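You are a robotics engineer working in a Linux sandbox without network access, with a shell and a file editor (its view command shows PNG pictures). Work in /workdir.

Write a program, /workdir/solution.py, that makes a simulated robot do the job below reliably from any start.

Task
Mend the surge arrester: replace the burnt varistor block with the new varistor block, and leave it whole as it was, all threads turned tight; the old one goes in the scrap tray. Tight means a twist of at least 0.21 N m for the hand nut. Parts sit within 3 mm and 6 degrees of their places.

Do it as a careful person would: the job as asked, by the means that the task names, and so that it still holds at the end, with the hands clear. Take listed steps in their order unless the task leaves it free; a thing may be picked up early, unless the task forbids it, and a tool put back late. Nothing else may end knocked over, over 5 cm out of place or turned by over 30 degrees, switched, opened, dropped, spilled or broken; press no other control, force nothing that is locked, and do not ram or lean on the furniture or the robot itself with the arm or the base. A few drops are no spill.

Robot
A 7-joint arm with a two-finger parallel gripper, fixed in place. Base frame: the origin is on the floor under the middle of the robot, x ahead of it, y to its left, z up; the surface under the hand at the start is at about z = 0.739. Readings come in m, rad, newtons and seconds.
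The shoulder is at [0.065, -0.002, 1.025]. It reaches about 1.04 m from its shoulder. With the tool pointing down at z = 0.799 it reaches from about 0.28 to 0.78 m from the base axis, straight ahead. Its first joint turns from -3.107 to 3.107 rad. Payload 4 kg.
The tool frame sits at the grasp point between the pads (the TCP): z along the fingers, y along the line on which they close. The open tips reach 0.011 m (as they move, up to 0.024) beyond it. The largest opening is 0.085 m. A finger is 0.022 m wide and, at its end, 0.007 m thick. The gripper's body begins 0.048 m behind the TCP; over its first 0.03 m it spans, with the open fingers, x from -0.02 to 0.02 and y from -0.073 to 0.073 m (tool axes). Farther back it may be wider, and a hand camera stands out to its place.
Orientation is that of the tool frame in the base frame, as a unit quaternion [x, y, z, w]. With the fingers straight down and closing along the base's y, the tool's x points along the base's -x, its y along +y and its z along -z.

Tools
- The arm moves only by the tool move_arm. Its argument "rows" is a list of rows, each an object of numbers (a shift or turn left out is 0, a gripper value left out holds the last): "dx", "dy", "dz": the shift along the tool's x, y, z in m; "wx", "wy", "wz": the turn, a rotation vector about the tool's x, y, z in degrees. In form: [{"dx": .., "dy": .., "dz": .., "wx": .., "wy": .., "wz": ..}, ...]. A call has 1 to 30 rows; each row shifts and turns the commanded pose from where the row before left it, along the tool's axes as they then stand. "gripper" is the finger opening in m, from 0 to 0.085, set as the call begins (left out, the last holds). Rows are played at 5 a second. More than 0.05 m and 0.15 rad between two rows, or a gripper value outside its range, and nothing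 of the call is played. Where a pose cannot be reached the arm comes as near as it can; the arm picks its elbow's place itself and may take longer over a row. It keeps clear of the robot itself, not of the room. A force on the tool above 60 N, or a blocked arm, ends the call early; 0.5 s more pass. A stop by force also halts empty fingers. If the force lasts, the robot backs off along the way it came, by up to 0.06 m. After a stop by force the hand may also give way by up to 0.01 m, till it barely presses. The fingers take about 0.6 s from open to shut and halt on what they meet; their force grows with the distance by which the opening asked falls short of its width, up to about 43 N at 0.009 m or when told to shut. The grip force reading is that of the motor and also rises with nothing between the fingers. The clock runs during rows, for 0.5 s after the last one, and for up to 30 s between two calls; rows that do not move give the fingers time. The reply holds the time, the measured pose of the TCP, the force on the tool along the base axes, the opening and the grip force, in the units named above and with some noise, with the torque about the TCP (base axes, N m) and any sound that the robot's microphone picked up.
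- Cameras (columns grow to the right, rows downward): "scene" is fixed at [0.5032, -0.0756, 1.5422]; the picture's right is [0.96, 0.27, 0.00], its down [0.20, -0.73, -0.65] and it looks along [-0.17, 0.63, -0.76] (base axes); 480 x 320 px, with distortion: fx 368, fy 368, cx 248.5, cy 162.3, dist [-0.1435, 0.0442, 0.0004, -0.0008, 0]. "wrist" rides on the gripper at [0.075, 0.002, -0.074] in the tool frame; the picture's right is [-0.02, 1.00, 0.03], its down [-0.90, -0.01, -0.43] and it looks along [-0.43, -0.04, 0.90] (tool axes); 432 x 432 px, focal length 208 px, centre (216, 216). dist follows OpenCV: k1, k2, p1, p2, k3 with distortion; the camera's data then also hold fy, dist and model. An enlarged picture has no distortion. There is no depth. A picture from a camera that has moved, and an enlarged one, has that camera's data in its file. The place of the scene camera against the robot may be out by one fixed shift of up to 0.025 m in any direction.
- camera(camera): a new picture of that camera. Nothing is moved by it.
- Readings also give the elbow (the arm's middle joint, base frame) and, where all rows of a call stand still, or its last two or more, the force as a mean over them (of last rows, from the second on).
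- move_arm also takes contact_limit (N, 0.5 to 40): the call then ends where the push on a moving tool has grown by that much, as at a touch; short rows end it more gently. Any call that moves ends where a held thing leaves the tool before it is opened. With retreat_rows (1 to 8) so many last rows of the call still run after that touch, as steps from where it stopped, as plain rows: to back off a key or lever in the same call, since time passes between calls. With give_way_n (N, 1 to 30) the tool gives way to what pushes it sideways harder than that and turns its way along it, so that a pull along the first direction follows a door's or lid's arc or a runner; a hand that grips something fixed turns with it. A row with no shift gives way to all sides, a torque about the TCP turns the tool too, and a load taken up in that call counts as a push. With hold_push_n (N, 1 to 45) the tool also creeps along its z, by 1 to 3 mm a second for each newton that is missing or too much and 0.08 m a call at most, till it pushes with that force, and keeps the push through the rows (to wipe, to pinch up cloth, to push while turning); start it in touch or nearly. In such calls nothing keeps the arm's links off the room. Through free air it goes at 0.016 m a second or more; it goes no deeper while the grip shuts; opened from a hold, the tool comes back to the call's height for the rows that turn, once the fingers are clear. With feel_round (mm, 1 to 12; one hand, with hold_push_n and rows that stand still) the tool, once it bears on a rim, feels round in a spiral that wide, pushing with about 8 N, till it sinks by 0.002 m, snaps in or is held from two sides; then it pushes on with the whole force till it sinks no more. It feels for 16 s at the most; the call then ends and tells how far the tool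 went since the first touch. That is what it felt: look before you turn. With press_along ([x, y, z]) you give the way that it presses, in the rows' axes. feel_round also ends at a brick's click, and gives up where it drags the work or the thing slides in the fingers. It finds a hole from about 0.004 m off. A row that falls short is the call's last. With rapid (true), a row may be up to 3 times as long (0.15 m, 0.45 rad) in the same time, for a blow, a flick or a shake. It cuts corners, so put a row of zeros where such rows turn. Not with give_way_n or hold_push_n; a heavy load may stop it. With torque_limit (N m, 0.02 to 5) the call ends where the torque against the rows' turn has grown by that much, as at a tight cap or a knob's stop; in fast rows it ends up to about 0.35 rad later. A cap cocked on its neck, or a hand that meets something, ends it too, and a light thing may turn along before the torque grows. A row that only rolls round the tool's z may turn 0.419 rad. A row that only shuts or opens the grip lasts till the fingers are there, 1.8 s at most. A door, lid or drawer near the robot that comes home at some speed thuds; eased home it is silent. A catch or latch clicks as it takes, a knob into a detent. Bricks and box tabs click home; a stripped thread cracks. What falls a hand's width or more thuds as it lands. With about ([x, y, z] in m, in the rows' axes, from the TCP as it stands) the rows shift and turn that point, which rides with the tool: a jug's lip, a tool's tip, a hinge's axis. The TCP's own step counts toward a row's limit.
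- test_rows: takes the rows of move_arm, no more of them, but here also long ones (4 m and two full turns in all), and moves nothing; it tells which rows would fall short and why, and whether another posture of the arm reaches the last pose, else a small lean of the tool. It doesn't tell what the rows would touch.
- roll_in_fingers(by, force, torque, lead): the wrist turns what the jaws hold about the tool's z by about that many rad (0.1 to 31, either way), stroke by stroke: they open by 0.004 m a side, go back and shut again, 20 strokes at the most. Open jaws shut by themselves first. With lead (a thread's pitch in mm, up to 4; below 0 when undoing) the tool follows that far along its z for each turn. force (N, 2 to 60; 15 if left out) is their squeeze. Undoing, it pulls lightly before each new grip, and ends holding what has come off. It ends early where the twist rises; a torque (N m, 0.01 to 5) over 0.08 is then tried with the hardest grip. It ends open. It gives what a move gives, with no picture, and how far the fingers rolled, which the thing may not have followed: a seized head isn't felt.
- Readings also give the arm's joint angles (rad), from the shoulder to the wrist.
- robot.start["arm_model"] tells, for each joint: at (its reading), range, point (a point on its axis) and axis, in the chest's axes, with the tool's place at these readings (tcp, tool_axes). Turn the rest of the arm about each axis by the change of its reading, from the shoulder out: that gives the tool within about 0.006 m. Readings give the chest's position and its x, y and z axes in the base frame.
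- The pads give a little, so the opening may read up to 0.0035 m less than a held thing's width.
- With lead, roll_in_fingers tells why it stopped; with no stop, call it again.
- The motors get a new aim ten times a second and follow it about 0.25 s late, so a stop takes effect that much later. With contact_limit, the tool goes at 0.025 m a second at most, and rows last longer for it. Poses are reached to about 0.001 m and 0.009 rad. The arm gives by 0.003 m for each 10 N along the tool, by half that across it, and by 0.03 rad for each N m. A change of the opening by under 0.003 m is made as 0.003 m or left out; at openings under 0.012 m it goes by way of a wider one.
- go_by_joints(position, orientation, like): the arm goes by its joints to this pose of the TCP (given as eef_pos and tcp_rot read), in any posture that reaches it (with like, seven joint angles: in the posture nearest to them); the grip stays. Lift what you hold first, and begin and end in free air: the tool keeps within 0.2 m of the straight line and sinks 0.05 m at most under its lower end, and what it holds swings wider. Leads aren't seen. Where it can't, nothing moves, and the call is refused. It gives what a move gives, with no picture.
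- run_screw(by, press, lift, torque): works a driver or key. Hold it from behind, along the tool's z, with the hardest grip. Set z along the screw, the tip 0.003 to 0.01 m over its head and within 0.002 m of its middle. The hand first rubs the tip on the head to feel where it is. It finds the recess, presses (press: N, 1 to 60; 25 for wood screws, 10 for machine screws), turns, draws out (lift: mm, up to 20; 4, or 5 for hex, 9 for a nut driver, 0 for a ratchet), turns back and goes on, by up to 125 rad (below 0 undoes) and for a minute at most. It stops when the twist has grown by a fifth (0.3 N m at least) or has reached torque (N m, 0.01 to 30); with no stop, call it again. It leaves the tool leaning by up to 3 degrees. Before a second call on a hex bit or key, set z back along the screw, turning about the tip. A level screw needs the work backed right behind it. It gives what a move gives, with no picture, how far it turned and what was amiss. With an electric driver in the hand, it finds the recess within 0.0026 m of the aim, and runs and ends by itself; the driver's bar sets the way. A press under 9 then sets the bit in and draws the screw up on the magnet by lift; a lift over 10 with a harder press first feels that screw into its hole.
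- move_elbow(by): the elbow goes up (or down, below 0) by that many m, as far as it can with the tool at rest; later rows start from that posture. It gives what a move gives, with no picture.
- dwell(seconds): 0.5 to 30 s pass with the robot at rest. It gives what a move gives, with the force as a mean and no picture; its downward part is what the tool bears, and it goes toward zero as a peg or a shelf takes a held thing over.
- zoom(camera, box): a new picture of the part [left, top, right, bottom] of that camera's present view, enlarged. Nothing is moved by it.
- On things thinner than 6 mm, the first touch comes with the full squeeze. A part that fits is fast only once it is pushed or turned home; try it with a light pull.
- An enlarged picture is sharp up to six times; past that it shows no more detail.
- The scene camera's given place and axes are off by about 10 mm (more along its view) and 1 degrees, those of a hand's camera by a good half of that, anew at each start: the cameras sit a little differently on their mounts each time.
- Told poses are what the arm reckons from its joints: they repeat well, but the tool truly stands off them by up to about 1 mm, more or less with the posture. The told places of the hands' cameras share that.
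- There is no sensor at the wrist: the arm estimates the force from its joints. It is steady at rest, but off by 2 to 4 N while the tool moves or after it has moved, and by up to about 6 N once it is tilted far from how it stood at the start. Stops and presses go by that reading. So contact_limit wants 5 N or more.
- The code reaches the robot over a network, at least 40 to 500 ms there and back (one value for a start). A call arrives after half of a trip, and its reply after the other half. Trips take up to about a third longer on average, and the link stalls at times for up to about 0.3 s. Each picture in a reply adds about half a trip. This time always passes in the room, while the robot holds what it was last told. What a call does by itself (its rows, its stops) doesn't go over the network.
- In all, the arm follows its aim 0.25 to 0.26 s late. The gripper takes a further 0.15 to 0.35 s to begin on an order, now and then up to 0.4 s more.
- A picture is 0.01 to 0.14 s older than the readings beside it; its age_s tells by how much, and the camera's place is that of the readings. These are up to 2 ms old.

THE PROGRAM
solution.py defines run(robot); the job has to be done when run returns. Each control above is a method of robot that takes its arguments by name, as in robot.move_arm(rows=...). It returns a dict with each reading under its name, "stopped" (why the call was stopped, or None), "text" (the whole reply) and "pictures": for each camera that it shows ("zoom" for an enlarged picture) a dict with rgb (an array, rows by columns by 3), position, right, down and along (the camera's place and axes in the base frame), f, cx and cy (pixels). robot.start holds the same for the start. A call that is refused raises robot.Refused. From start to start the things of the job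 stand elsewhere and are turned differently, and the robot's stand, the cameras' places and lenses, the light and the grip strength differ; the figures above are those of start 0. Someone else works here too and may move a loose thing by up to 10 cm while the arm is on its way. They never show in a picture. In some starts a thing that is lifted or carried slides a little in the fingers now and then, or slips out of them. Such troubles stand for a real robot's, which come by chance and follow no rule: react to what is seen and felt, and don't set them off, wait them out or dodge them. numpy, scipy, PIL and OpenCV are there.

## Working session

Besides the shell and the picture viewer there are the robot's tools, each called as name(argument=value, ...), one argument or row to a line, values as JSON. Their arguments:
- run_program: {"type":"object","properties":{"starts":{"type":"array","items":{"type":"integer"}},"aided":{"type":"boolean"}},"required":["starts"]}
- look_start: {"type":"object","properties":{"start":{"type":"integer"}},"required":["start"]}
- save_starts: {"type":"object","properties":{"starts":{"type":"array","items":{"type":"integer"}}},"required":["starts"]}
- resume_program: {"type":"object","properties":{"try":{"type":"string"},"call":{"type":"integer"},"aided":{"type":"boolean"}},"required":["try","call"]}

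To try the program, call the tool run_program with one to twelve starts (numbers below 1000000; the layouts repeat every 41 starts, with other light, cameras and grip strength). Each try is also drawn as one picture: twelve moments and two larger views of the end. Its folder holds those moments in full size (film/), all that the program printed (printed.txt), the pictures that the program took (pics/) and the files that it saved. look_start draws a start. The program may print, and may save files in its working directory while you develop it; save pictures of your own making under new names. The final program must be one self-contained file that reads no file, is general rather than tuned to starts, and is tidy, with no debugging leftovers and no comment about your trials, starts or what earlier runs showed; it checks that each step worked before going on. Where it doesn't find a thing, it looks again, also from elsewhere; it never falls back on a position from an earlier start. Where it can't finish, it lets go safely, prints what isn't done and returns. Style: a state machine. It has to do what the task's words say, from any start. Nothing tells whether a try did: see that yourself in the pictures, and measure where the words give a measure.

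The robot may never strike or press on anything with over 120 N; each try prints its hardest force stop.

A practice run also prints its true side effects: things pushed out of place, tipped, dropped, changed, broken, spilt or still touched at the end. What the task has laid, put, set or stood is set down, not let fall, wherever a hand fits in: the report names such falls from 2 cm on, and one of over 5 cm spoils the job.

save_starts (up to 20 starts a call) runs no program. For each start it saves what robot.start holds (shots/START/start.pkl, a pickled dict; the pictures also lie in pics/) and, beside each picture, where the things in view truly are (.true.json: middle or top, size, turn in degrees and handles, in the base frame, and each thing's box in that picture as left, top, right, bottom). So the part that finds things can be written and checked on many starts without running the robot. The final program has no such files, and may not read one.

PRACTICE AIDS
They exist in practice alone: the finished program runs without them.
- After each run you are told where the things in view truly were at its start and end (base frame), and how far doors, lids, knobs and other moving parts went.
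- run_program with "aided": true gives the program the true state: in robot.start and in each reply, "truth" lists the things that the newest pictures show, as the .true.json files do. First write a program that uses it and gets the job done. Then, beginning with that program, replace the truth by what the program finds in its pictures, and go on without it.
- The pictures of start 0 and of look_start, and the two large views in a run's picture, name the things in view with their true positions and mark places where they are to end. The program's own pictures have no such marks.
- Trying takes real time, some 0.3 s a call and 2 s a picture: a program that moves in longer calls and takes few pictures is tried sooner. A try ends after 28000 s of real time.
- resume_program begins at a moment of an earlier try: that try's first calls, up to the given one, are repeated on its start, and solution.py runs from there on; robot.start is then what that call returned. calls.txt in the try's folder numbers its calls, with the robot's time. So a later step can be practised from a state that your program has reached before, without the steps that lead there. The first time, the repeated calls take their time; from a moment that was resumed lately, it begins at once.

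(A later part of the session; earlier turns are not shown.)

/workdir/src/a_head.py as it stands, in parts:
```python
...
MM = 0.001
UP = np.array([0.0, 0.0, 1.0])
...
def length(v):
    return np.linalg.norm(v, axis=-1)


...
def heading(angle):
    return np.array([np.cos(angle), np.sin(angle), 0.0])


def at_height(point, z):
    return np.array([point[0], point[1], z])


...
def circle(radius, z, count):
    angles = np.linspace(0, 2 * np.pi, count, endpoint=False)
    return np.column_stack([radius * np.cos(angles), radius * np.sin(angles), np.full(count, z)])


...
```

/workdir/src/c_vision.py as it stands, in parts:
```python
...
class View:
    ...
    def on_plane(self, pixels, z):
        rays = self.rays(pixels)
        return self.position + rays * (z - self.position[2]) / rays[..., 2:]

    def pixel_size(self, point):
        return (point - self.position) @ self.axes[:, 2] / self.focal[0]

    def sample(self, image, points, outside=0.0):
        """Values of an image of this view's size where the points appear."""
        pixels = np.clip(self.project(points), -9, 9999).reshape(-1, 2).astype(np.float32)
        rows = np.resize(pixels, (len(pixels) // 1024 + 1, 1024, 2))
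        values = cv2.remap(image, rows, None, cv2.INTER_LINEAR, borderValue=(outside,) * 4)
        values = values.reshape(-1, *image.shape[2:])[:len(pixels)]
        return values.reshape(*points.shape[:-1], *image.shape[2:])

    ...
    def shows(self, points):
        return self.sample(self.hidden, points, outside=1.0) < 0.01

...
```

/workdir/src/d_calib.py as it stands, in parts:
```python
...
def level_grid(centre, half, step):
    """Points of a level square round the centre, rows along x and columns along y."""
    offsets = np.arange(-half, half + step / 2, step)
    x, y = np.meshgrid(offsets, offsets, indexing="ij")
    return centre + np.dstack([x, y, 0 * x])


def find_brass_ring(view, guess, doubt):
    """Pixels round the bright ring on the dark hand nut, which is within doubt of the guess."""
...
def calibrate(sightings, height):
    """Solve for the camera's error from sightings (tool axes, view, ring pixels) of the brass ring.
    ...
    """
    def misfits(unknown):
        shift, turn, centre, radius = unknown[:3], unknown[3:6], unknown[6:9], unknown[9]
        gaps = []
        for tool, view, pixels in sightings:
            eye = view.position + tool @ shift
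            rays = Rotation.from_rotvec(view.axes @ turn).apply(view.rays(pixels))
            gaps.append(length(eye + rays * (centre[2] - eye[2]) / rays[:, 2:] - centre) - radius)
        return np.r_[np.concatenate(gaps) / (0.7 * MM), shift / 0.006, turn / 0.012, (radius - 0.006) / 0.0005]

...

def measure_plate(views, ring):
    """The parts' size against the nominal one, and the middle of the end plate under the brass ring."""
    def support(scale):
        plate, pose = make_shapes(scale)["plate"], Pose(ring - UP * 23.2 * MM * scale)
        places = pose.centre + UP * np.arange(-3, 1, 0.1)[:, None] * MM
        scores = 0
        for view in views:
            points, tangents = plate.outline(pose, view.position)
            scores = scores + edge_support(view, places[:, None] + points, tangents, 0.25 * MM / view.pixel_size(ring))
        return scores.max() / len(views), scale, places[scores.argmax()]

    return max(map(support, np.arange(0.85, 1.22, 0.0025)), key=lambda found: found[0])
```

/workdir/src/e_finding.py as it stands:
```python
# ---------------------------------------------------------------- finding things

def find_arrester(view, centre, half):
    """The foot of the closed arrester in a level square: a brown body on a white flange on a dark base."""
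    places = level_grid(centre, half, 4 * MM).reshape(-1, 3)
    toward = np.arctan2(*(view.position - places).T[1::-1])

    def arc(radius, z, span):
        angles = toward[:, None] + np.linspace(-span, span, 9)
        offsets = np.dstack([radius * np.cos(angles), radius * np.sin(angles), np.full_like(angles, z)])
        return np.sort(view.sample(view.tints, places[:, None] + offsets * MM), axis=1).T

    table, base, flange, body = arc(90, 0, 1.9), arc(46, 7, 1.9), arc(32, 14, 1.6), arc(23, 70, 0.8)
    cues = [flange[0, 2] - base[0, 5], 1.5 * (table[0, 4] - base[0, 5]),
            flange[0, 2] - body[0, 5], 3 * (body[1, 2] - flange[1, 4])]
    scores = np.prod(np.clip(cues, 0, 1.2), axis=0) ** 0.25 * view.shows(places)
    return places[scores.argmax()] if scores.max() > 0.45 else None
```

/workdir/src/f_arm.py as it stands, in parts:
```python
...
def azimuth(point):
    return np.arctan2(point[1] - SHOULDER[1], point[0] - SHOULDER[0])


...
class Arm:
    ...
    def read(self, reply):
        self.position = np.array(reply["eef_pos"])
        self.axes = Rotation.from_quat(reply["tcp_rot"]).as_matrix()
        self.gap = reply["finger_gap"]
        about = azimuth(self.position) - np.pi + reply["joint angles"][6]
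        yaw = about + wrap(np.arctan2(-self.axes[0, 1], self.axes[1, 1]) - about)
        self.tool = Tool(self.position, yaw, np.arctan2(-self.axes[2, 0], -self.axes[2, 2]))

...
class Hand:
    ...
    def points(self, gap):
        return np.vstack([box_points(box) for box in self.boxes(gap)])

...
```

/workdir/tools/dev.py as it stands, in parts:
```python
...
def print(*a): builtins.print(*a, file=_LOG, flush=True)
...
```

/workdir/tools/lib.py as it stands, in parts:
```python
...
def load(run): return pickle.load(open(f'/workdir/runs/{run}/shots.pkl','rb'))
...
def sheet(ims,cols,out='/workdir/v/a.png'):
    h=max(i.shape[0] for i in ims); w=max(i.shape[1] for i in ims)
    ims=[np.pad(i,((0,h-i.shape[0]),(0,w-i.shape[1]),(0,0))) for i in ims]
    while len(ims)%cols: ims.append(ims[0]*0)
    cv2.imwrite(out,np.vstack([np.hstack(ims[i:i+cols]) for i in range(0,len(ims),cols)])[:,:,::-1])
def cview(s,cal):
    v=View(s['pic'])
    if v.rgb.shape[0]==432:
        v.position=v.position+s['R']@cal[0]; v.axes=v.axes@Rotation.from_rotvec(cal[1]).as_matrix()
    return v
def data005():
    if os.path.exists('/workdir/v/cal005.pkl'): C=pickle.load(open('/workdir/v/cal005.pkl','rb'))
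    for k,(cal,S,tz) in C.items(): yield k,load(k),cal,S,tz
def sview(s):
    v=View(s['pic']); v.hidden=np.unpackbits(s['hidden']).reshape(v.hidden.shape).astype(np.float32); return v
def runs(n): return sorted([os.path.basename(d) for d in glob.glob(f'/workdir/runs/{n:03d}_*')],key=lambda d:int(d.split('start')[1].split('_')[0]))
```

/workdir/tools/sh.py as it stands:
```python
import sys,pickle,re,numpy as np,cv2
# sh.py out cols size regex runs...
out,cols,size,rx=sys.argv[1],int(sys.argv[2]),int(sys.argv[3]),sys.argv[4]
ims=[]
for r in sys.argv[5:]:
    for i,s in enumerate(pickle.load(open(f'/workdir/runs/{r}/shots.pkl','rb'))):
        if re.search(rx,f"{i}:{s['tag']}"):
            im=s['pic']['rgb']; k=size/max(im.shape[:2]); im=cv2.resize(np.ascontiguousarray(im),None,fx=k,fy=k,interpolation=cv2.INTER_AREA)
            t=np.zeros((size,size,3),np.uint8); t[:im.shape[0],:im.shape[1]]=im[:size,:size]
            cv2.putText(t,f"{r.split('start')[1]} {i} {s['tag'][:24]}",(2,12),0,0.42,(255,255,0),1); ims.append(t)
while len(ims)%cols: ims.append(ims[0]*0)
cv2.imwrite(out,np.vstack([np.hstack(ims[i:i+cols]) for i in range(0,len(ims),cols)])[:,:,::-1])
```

View /workdir/v/a.png

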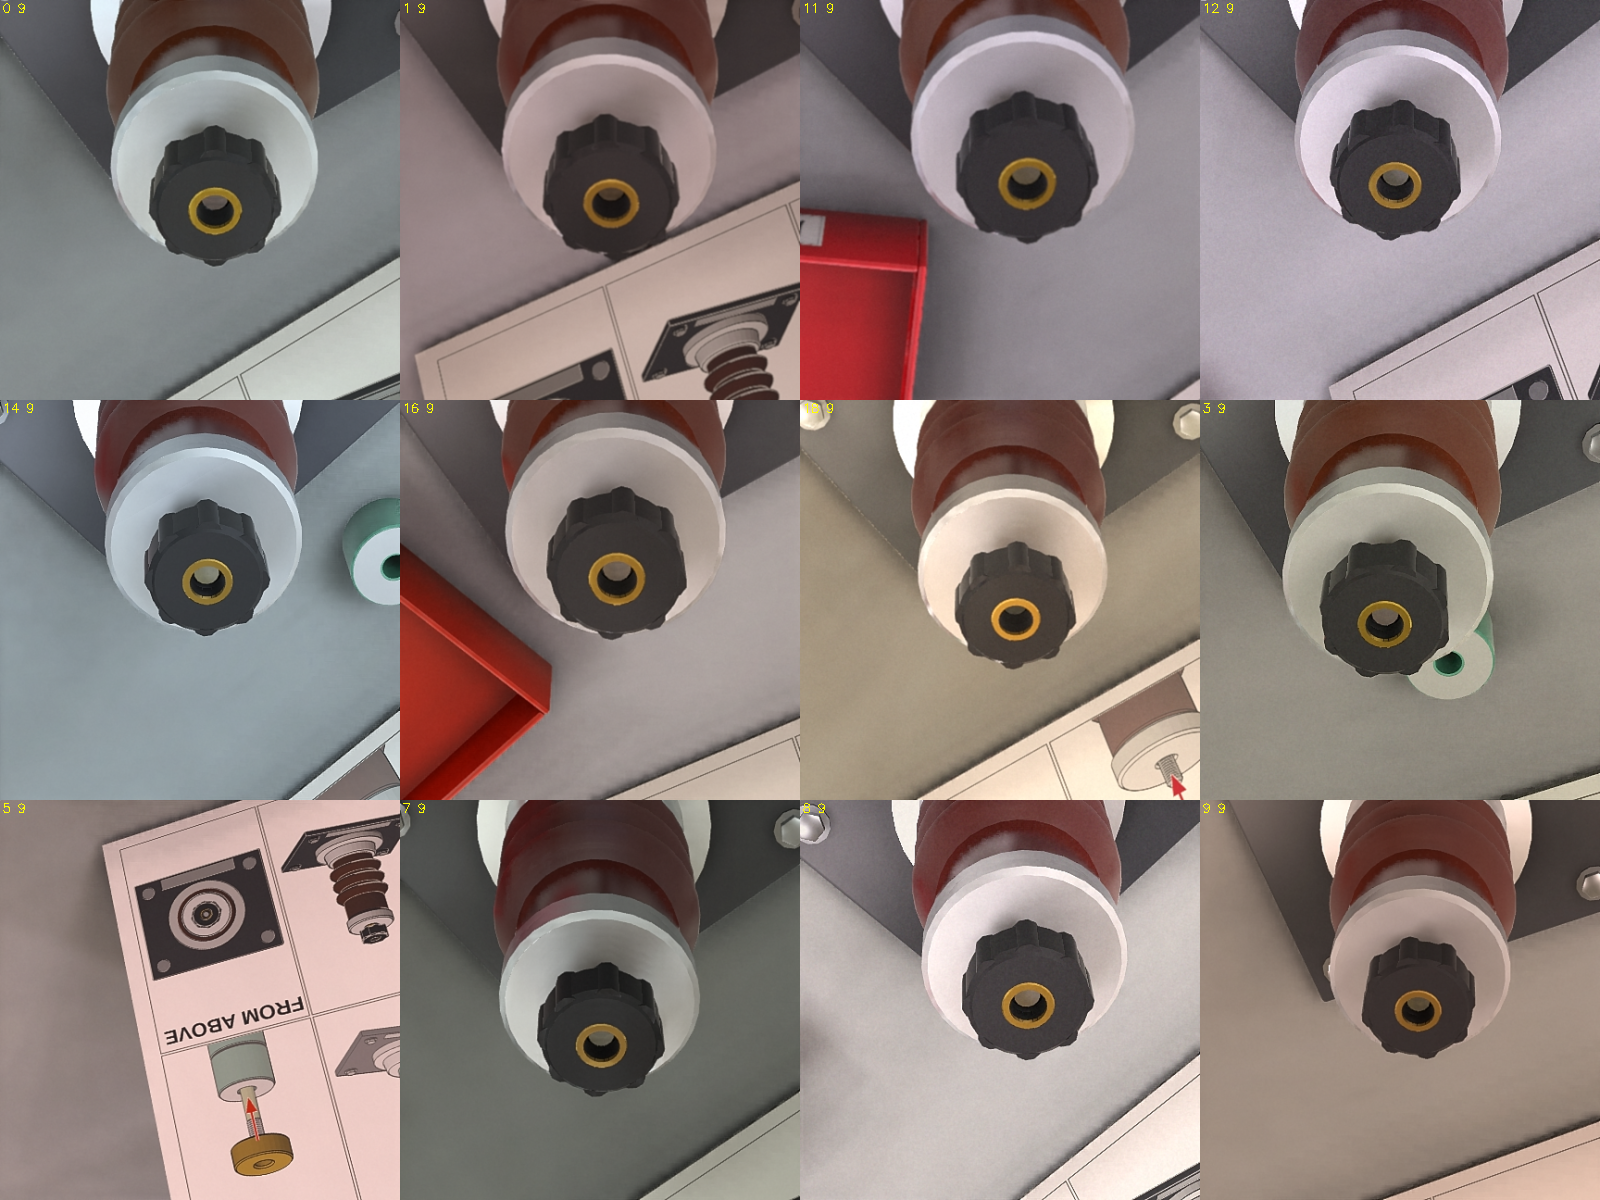

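```bash
cd /workdir && grep -E "ring" runs/009_start5/log.txt | head -4; cat > tools/t3.py <<'E'
exec(open('/workdir/tools/lib.py').read())
ims=[]
sh=load('009_start5')
for s in sh[:4]:
    v=sview(s); im=np.ascontiguousarray(v.rgb.astype(np.uint8))
    if s['point'] is not None:
        px=find_brass_ring(v,s['point'],0.03)
        for u in px: cv2.circle(im,tuple(int(x) for x in u),1,(0,255,255))
    ims.append(cv2.resize(im,(350,350),interpolation=cv2.INTER_AREA))
for k in runs(9):
    v=sview(load(k)[10]); im=v.rgb.copy(); im[...,2]+=60*v.hidden; ims.append(cv2.resize(np.clip(im,0,255).astype(np.uint8),(350,350),interpolation=cv2.INTER_AREA))
sheet(ims,4)
E
python tools/t3.py
```

```text
ring True [0.6234 0.1399 0.882 ]
ring False [0.5995 0.1714 1.1279]
ring False [0.5995 0.1714 1.1279]
ring False [0.5995 0.1714 1.1279]Traceback (most recent call last):
  File "/workdir/tools/t3.py", line 8, in <module>
    for u in px: cv2.circle(im,tuple(int(x) for x in u),1,(0,255,255))
             ^^
TypeError: 'NoneType' object is not iterable
```

View /workdir/v/a.png

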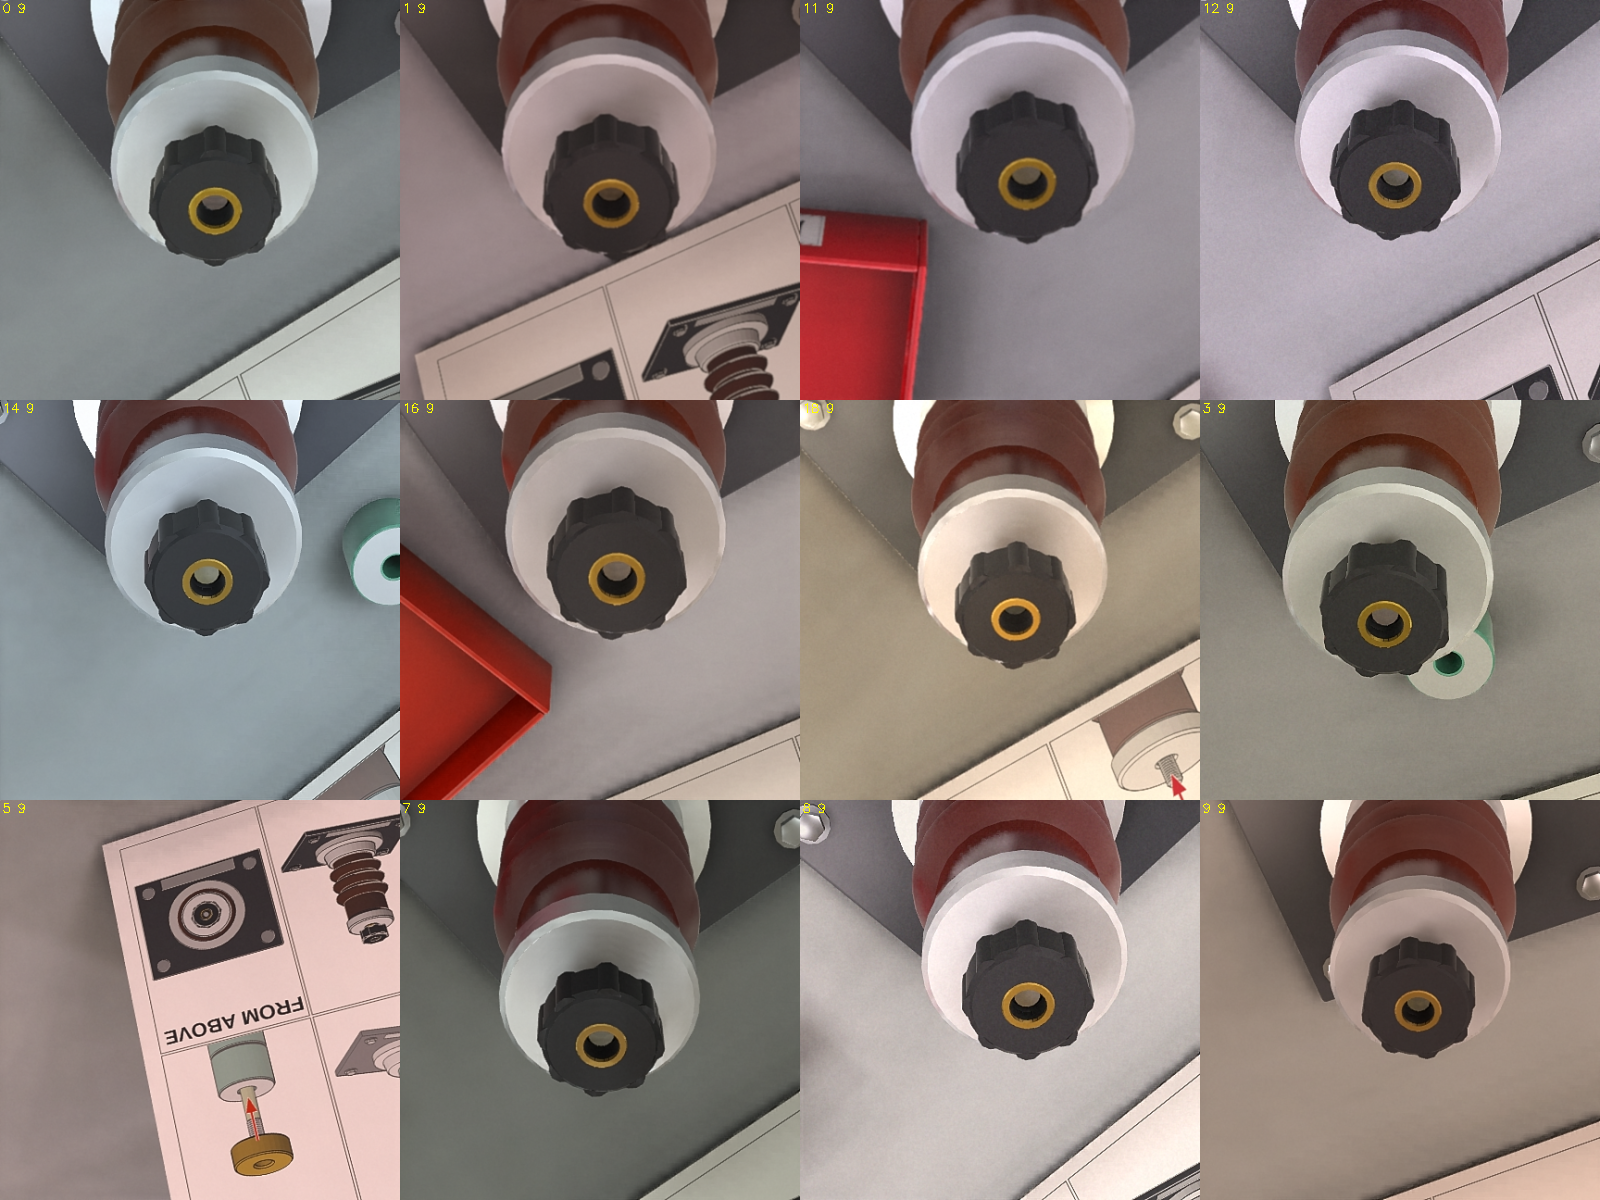

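```bash
cd /workdir && rm v/a.png; python - <<'E'
s=open('/workdir/src/d_calib.py').read()
i=s.index('    def misfits(unknown):'); j=s.index('def measure_plate')
s=s[:i]+'''    _, first_view, first_pixels = sightings[0]
    expected = np.r_[np.zeros(6), first_view.on_plane(first_pixels, height).mean(0), 6 * MM]
    doubts = np.r_[np.repeat([0.006, 0.012, 0.02], 3), 0.5 * MM]

    def misfits(errors):
        shift, turn, centre, radius = np.split(expected + errors * doubts, [3, 6, 9])
        gaps = []
        for tool, view, pixels in sightings:
            eye = view.position + tool @ shift
            rays = Rotation.from_rotvec(view.axes @ turn).apply(view.rays(pixels))
            gaps.append(length(eye + rays * (centre[2] - eye[2]) / rays[:, 2:] - centre) - radius)
        return np.concatenate(gaps)

    solved = least_squares(lambda errors: np.r_[misfits(errors) / (0.7 * MM), errors], np.zeros(10), loss="soft_l1")
    shift, turn, centre, _ = np.split(expected + solved.x * doubts, [3, 6, 9])
    return shift, turn, centre, misfits(solved.x).std()


'''+s[j:]
open('/workdir/src/d_calib.py','w').write(s)
E
cat > tools/t3.py <<'E'
exec(open('/workdir/tools/lib.py').read())
ims=[]
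for k in runs(9):
    sh=load(k); sg=[]; out=[]
    for s in sh[1:10 if k!='009_start5' else 2]:
        v=sview(s); sg.append((s['R'],v,find_brass_ring(v,s['point'],0.03))); r=calibrate(sg,0.882); out.append(r[2])
    print(k,r[2]*1000,[np.round((o-r[2])*1000) for o in out[:5]])
    v=sview(sh[10]); im=v.rgb.copy(); im[...,2]+=60*v.hidden; ims.append(cv2.resize(np.clip(im,0,255).astype(np.uint8),(350,350),interpolation=cv2.INTER_AREA))
sheet(ims,4)
E
python tools/t3.py | sed 's/array//g'
```

```text
009_start0 [330.61 532.59 877.63] [([ 4.,  1., -6.]), ([ 4.,  1., -4.]), ([ 1.,  3., -1.]), ([2., 3., 0.]), ([ 0.,  0., -0.])]
009_start1 [286.24 566.36 881.69] [([-1.,  1.,  1.]), ([-1.,  1.,  1.]), ([-1.,  1., -1.]), ([ 1., -0.,  0.]), ([-0.,  0., -0.])]
009_start3 [346.95 599.47 864.27] [([ 1., -4.,  1.]), ([ 1., -4.,  6.]), ([-2., -4.,  0.]), ([-3., -3., -1.]), ([-0., -0., -0.])]
009_start5 [629.09 149.96 910.1 ] [([0., 0., 0.])]
009_start7 [335.84 504.15 884.38] [([11., -6., -4.]), ([ 11.,  -7., -10.]), ([ 0., -0.,  0.]), ([-0., -2.,  0.]), ([-0.,  0., -0.])]
009_start8 [642.52 187.92 893.62] [([5., 4., 6.]), ([5., 4., 6.]), ([6., 0., 2.]), ([ 5.,  3., -1.]), ([-0.,  0., -0.])]
009_start9 [316.58 638.53 873.96] [([ 4.,  2., -8.]), ([ 3.,  2., -5.]), ([-2.,  4., -3.]), ([-1.,  3., -1.]), ([-0.,  0., -0.])]
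009_start11 [441.32 353.56 874.11] [([-0.,  8.,  2.]), ([-0.,  8.,  5.]), ([ 3.,  5., -1.]), ([ 3.,  5., -1.]), ([ 0.,  0., -0.])]
009_start12 [663.96   2.66 870.34] [([-1.,  3., -7.]), ([-1.,  3., -4.]), ([-1.,  2., -1.]), ([-0.,  1., -1.]), ([ 0., -0., -0.])]
009_start14 [570.89 399.47 871.46] [([-1.,  3., -8.]), ([-1.,  3., -5.]), ([-0.,  3., -1.]), ([-0.,  3., -2.]), ([ 0., -0., -0.])]
009_start16 [487.53 480.01 882.59] [([-3.,  7.,  5.]), ([-3.,  7.,  1.]), ([ 1.,  4., -2.]), ([ 2.,  4., -1.]), ([0., 0., 0.])]
009_start18 [ 19.   608.94 873.1 ] [([ 4.,  2., -6.]), ([ 4.,  2., -6.]), ([-1.,  2.,  0.]), ([-4.,  3., -3.]), ([ 0.,  0., -0.])]
```

View /workdir/v/a.png

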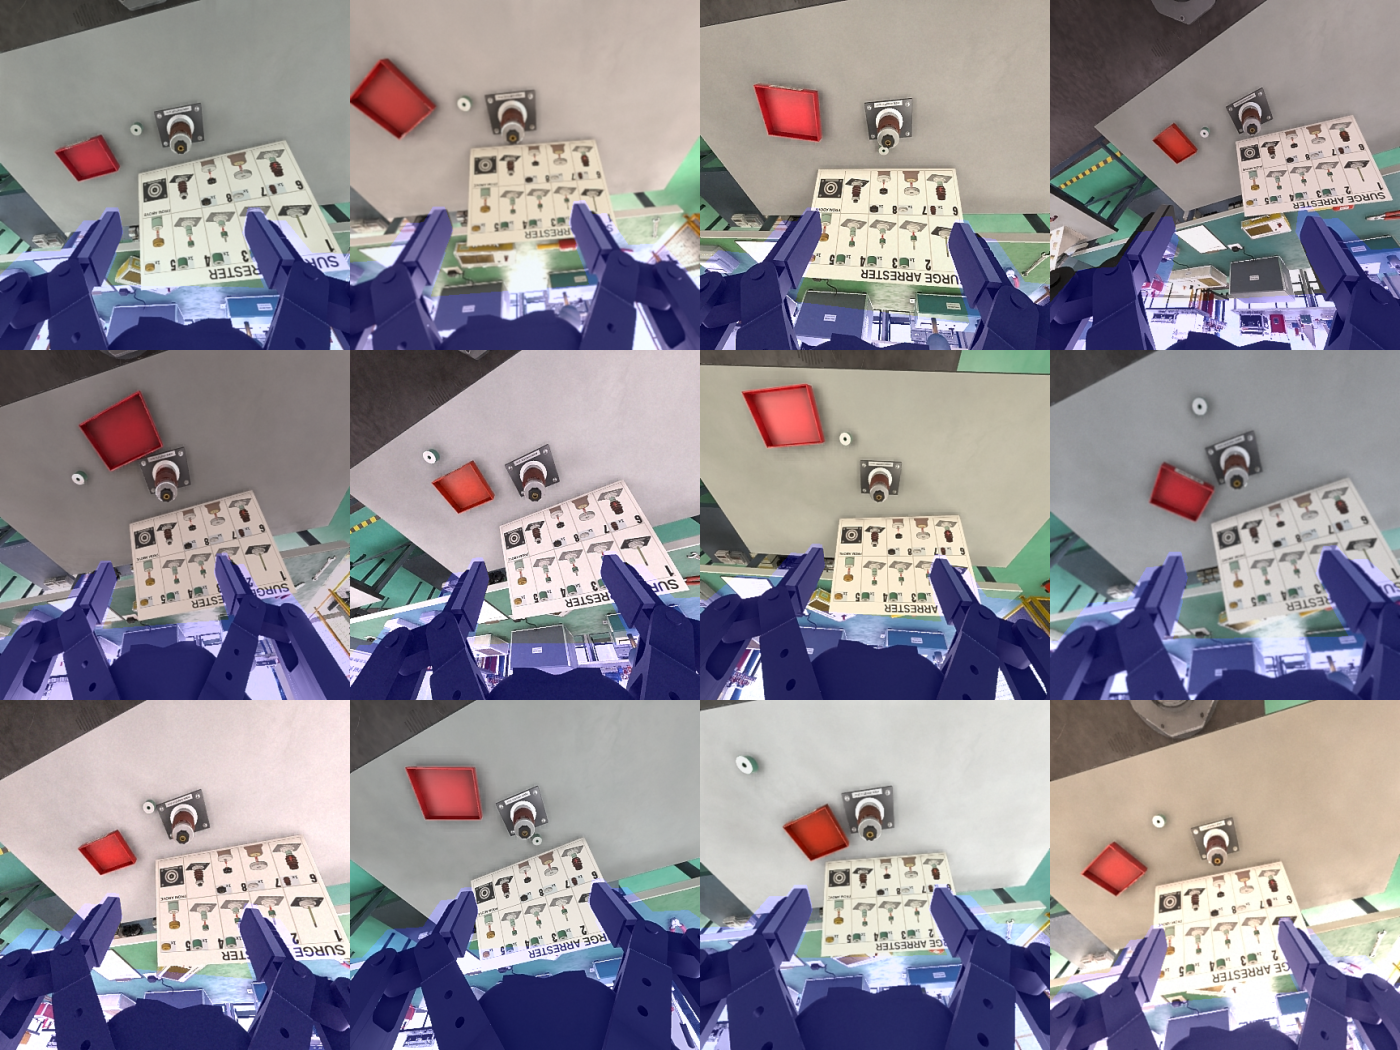

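```bash
cd /workdir && rm v/a.png; cat >> src/e_finding.py <<'E'
def is_plain(view, points):
    """Which points lie on an even patch of the picture."""
    pixel = view.pixel_size(points.reshape(-1, 3).mean(0))
    tints = cv2.GaussianBlur(view.tints, (0, 0), 1.2 * MM / pixel)
    slope = length(np.dstack(np.gradient(tints, axis=(0, 1)))) * float(MM / pixel)
    return view.sample(slope, points, outside=1.0) < 0.012


def find_bare_table(view, grid, cell):
    """The cells of the grid that belong to the table's widest stretch with nothing on it."""
    plain = is_plain(view, grid) & view.shows(grid)
    patches, _ = ndimage.label(ndimage.distance_transform_edt(plain, cell) > 0.02)
    widest = np.bincount(patches.ravel(), minlength=2)[1:].argmax() + 1
    return plain & (ndimage.distance_transform_edt(patches != widest, cell) < 0.022)


@dataclass
class Rectangle:
    """A level rectangle: its middle, the heading of its first side, and its half sides."""
    centre: np.ndarray
    yaw: float
    half: np.ndarray

    @property
    def axes(self):
        return np.column_stack([heading(self.yaw), heading(self.yaw + np.pi / 2)])

    def local(self, points):
        return (points - self.centre) @ self.axes

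    def outside(self, points):
        """How far the points are outside, seen from above; below zero for those inside."""
        return (abs(self.local(points)) - self.half).max(-1)


def find_leaflet(view, is_bare, foot):
    """The ground under the leaflet that leans back behind the arrester; its first side points away."""
    along, back = np.arange(-0.45, 0.45, 5 * MM), np.arange(0.06, 0.24, 2 * MM)
    best = (40, None, None)
    for yaw in azimuth(foot) + np.arange(-0.8, 0.8, 0.01):
        lines = foot + back[:, None, None] * heading(yaw) + along[:, None] * heading(yaw + np.pi / 2)
        before, behind = lines - 0.009 * heading(yaw), lines + 0.003 * heading(yaw)
        bright = view.sample(view.tints, behind)[..., 0] > view.sample(view.tints, before)[..., 0]
        votes = (is_bare(before) & ~is_bare(lines) & bright).sum(1)
        if votes.max() > best[0]:
            best = (votes.max(), yaw, lines[votes.argmax()])
    _, yaw, line = best
    if line is None:
        return None
    covered, _ = ndimage.label(~is_bare(line + 0.02 * heading(yaw)))
    edge = line[covered == np.bincount(covered, is_bare(line - 0.02 * heading(yaw)))[1:].argmax() + 1]
    return Rectangle(edge.mean(0) + 0.08 * heading(yaw), yaw, np.array([0.08, length(edge[-1] - edge[0]) / 2]))


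def find_tray(view, grid, cell, table_tint):
    """The red tray: where the picture is red both at the height of its foot and of its rim."""
    red = np.minimum(*(view.sample(view.tints, grid + UP * z)[..., 1] for z in (0, 0.028))) - table_tint[1] > 0.45
    patch = np.ones((round(0.06 / cell),) * 2, np.uint8)
    red = cv2.morphologyEx(ndimage.binary_fill_holes(red).astype(np.uint8), cv2.MORPH_OPEN, patch[::3, ::3])
    outlines, _ = cv2.findContours(red.T.copy(), cv2.RETR_EXTERNAL, cv2.CHAIN_APPROX_SIMPLE)
    for outline in sorted(outlines, key=cv2.contourArea, reverse=True):
        middle, sides, angle = cv2.minAreaRect(outline)
        half = np.array(sides) * cell / 2
        if 0.04 < half.min() and 0.058 < half.max() < 0.11:
            return Rectangle(grid[0, 0] + np.r_[middle, 0] * cell, np.radians(angle), half)
    return None


E
cat > tools/t3.py <<'E'
exec(open('/workdir/tools/lib.py').read())
ims=[]
D=[(k,sview(load(k)[10]),pickle.load(open(f'runs/{k}/foot.pkl','rb'))[0],load(k)[10]['truth']) for k in runs(9) if k!='009_start5']
D+=[(k,cview(shots[0],cal),at_height(cal[2],tz),shots[0]['truth']) for k,shots,cal,S,tz in data005() if k.split('start')[1] in ('2','4','5','6','10','13','8')]
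for k,v,foot,T in D:
    cell=0.002; grid=level_grid(foot,0.56,cell); bare=find_bare_table(v,grid,cell)
    def ix(p): return tuple(np.moveaxis(np.clip(np.round((p-grid[0,0])[...,:2]/cell).astype(int),0,len(grid)-1),-1,0))
    lf=find_leaflet(v,lambda p:bare[ix(p)],foot); tint=np.median(v.sample(v.tints,grid[bare]),0); tr=find_tray(v,grid,cell,tint)
    im=v.sample(v.rgb,grid); im[bare]*=[0.7,1,0.7]
    for r in lf,tr: im[abs(r.outside(grid))<0.002]=[0,0,255]
    T={t['name']:t for t in T}; t=T['scrap tray']; 
    print(k,'tray',(tr.centre-t.get('top',t.get('centre')))[:2]*1000,tr.half*2000,t['size'],'leaf',-lf.local(foot)[0]-0.08,lf.half[1]*2,*([T['leaflet']['size'],(lf.local(np.array(T['leaflet']['centre']))+[0.08,0])*1000,round(T['leaflet']['centre'][2]-foot[2],3),round(np.degrees(lf.yaw)-90-T['leaflet']['yaw'],1)] if 'leaflet' in T else []))
    ims.append(cv2.resize(im.astype(np.uint8),(260,260),interpolation=cv2.INTER_AREA))
sheet(ims,6)
E
python tools/t3.py | sed -E 's/([0-9]\.[0-9]{3})[0-9]+/\1/g'
```

```text
Traceback (most recent call last):
  File "/workdir/tools/t3.py", line 10, in <module>
    for r in lf,tr: im[abs(r.outside(grid))<0.002]=[0,0,255]
                           ^^^^^^^^^
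AttributeError: 'NoneType' object has no attribute 'outside'
```

View /workdir/v/a.png

```text
The path /workdir/v/a.png does not exist. Please provide a valid path.
```

```bash
cd /workdir && python - <<'E'
s=open('tools/t3.py').read()
s=s.replace("    for r in lf,tr: im[abs(r.outside(grid))<0.002]=[0,0,255]\n","""    for r in lf,tr:
        if r: im[abs(r.outside(grid))<0.002]=[0,0,255]
    ims.append(cv2.resize(im.astype(np.uint8),(260,260),interpolation=cv2.INTER_AREA))
    if not(lf and tr): print(k,'MISSING',lf is None,tr is None); continue
""").replace("else []))\n    ims.append(cv2.resize(im.astype(np.uint8),(260,260),interpolation=cv2.INTER_AREA))","else []))")
open('tools/t3.py','w').write(s)
E
python tools/t3.py | sed -E 's/([0-9]\.[0-9]{3})[0-9]+/\1/g'
```

```text
009_start0 MISSING True False
009_start1 MISSING True False
009_start3 MISSING True False
009_start7 MISSING True False
009_start8 MISSING True False
009_start9 MISSING True False
009_start11 MISSING True False
009_start12 MISSING True False
009_start14 MISSING True False
009_start16 MISSING True False
009_start18 MISSING True False
005_start2 MISSING True False
005_start4 MISSING True False
005_start5 MISSING True False
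005_start6 MISSING True False
005_start8 MISSING True False
005_start10 MISSING True False
005_start13 MISSING True False
```

View /workdir/v/a.png

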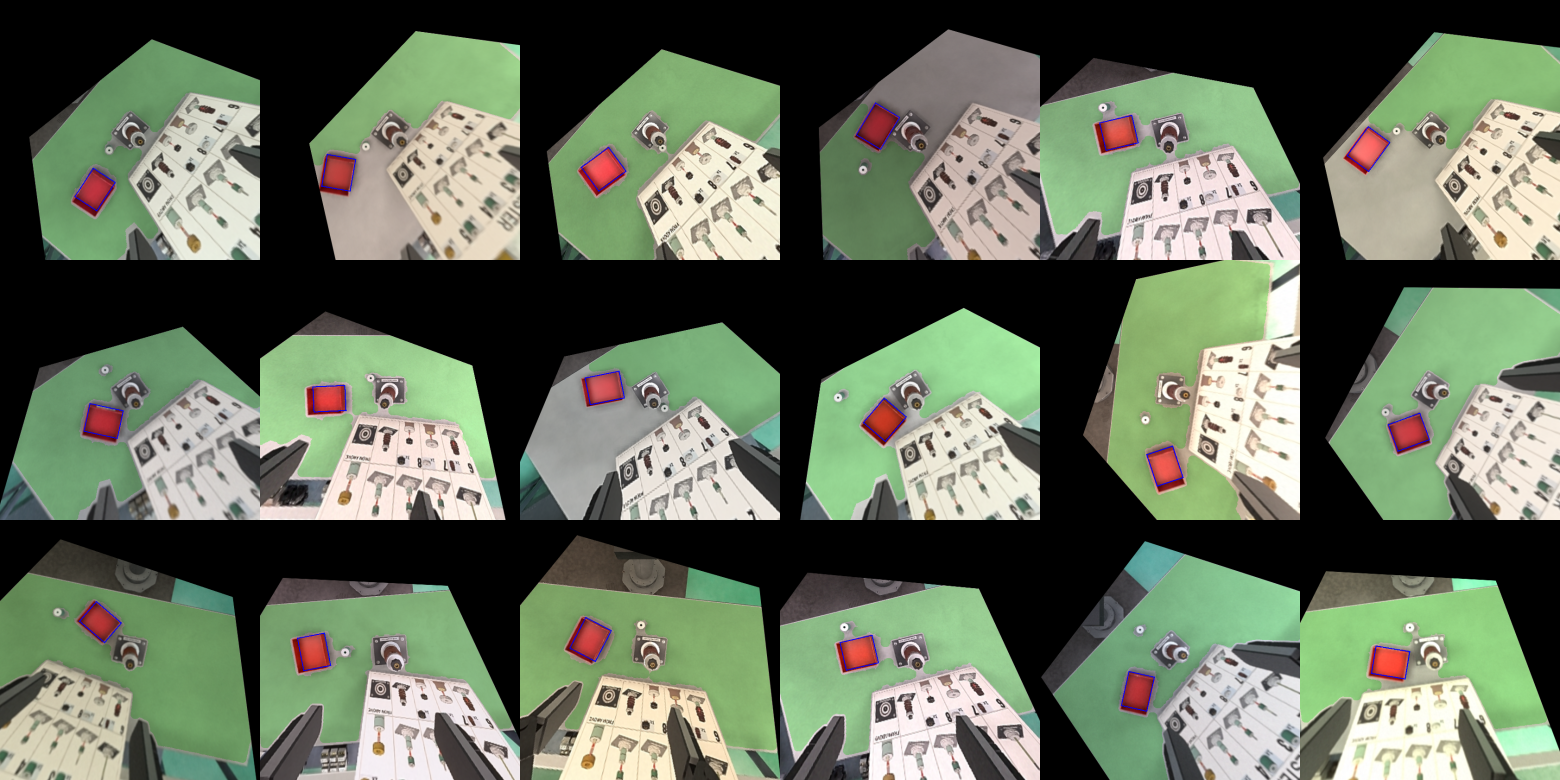

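```bash
cd /workdir && rm v/a.png; python - <<'E'
s=open('src/e_finding.py').read()
i=s.index('def find_bare_table'); j=s.index('@dataclass\nclass Rectangle')
s=s[:i]+'''def find_bare_table(view, grid, cell):
    """The cells of the grid in wide, even stretches that have the colour found round its middle."""
    plain, tints = is_plain(view, grid) & view.shows(grid), view.sample(view.tints, grid)
    patches, count = ndimage.label(ndimage.distance_transform_edt(plain, cell) > 0.02)
    central = (patches > 0) & (length(grid - grid.mean((0, 1))) < 0.25)
    bare = np.zeros_like(plain)
    for patch in (patches == number for number in range(1, count + 1)):
        if patch.sum() * cell ** 2 > 0.01 and (patch & central).any():
            bare |= patch & (alike(np.median(tints[patch], 0), np.median(tints[central], 0)) > 0.6)
    return plain & (ndimage.distance_transform_edt(~bare, cell) < 0.022)


'''+s[j:]
i=s.index('    best = (40, None, None)'); j=s.index('def find_tray')
s=s[:i]+'''    best = (15, None, None, None)
    for yaw in azimuth(foot) + np.arange(-0.8, 0.8, 0.01):
        away = heading(yaw)
        lines = foot + back[:, None, None] * away + along[:, None] * heading(yaw + np.pi / 2)
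        shadow, paper = (view.sample(view.tints, lines + side * away)[..., 0] for side in (-3 * MM, 3 * MM))
        step = np.clip((paper - shadow) / 0.15, -1, 1)
        votes = (step * is_bare(lines - 0.03 * away)).sum(1)
        if votes.max() > best[0]:
            best = (votes.max(), yaw, lines[votes.argmax()], step[votes.argmax()])
    _, yaw, line, step = best
    if line is None:
        return None
    gathered = np.cumsum(np.maximum(step, 0) - 0.35)
    last = (gathered - np.minimum.accumulate(gathered)).argmax()
    ends = line[[gathered[:last + 1].argmin(), last]]
    return Rectangle(ends.mean(0) + 0.08 * heading(yaw), yaw, np.array([0.08, length(ends[1] - ends[0]) / 2]))


'''+s[j:]
s=s.replace('''def is_plain(''','''def alike(tints, wanted):
    """From 1 where the tints are the wanted one, light and shade allowed for, down to 0."""
    leeway = 0.1 + 0.3 * abs(wanted)
    return np.exp(-0.5 * (((tints - wanted) / [0.45, *leeway[1:]]) ** 2).sum(-1))


def is_plain(''')
s=s.replace("""    patch = np.ones((round(0.06 / cell),) * 2, np.uint8)
    red = cv2.morphologyEx(ndimage.binary_fill_holes(red).astype(np.uint8), cv2.MORPH_OPEN, patch[::3, ::3])
    outlines, _ = cv2.findContours(red.T.copy(),""","""    red = ndimage.binary_opening(ndimage.binary_fill_holes(red), iterations=round(0.01 / cell))
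    outlines, _ = cv2.findContours(red.T.astype(np.uint8, order="C"),""")
open('src/e_finding.py','w').write(s)
E
python tools/t3.py | sed -E 's/([0-9]\.[0-9]{3})[0-9]+/\1/g'
```

```text
009_start0 tray [1.57 2.06] [112.35 146.06] [0.136, 0.105] leaf 0.118 0.465 [0.452, 0.207, 0.285] [100.7    1.31] 0.142 -0.1
009_start1 tray [0.85 1.14] [124.08 138.8 ] [0.131, 0.114] leaf 0.099 0.390 [0.388, 0.178, 0.245] [86.04  0.77] 0.122 -0.3
009_start3 tray [ 1.5  -0.39] [127.55 145.8 ] [0.136, 0.118] leaf 0.160 0.455 [0.441, 0.202, 0.278] [97.49  3.82] 0.137 0.1
009_start7 tray [1.22 1.12] [121.42 160.18] [0.16, 0.117, 0.031] leaf 0.148 0.460 [0.446, 0.205, 0.282] [96.67  6.28] 0.141 0.3
009_start8 tray [ 3.36 -2.18] [121.42 142.93] [0.132, 0.113] leaf 0.136 0.445 [0.444, 0.204, 0.28] [98.92  8.43] 0.139 0.0
009_start9 tray [-0.05  0.13] [115.37 154.29] [0.144, 0.105] leaf 0.148 0.440 [0.431, 0.198, 0.272] [94.5  2.2] 0.135 0.2
009_start11 tray [ 1.33 -0.13] [146.89 121.86] [0.145, 0.124, 0.03] leaf 0.162 0.415 [0.41, 0.188, 0.259] [91.83  1.54] 0.129 -0.7
009_start12 tray [1.32 0.43] [109.06 138.23] [0.129, 0.102] leaf 0.121 0.555 [0.432, 0.198, 0.273] [95.16 68.25] 0.134 -0.0
009_start14 tray [1.15 0.13] [117.28 149.83] [0.15, 0.118, 0.03] leaf 0.152 0.445 [0.434, 0.199, 0.274] [96.35  4.64] 0.136 -0.8
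009_start16 tray [ 2.12 -0.58] [125.05 139.04] [0.139, 0.127, 0.032] leaf 0.158 0.405 [0.413, 0.189, 0.261] [92.16 11.8 ] 0.13 -0.5
009_start18 tray [-0.4   0.14] [142.93 117.64] [0.137, 0.108] leaf 0.118 0.605 [0.434, 0.199, 0.274] [99.18 82.43] 0.136 -0.3
005_start2 tray [2.8  0.27] [121.6  144.76] [0.144, 0.125, 0.031] leaf 0.178 0.395
005_start4 tray [-0.18 -2.19] [141.75 111.1 ] [0.14, 0.112, 0.032] leaf 0.170 0.400 [0.389, 0.178, 0.246] [87.19  5.28] 0.122 -0.1
005_start5 tray [ 0.42 -0.04] [142.09 118.29] [0.133, 0.109] leaf 0.102 0.430 [0.422, 0.193, 0.267] [93.74 -1.05] 0.132 -0.2
005_start6 tray [ 0.55 -0.53] [124.09 149.34] [0.15, 0.124, 0.032] leaf 0.142 0.455 [0.445, 0.204, 0.281] [102.06  -0.08] 0.14 -0.1
005_start8 tray [ 2.15 -0.9 ] [121.73 142.  ] [0.141, 0.123, 0.032] leaf 0.138 0.450 [0.444, 0.204, 0.28] [97.19  5.64] 0.14 0.0
005_start10 tray [ 1.45 -0.93] [112.55 150.46] [0.151, 0.111, 0.031] leaf 0.146 0.410 [0.407, 0.187, 0.257] [91.8  3.5] 0.128 0.1
005_start13 tray [1.52 1.98] [147.3  119.68] [0.147, 0.123, 0.028] leaf 0.146 0.465 [0.451, 0.207, 0.285] [98.48  6.27] 0.142 0.1
```

```bash
cd /workdir && python tools/sh.py v/a.png 6 250 'column|stack burnt|dropwide' 005_start2 005_start4 005_start5 005_start6 005_start7 005_start11 005_start12 005_start13 && echo ok
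```

```text
ok
```

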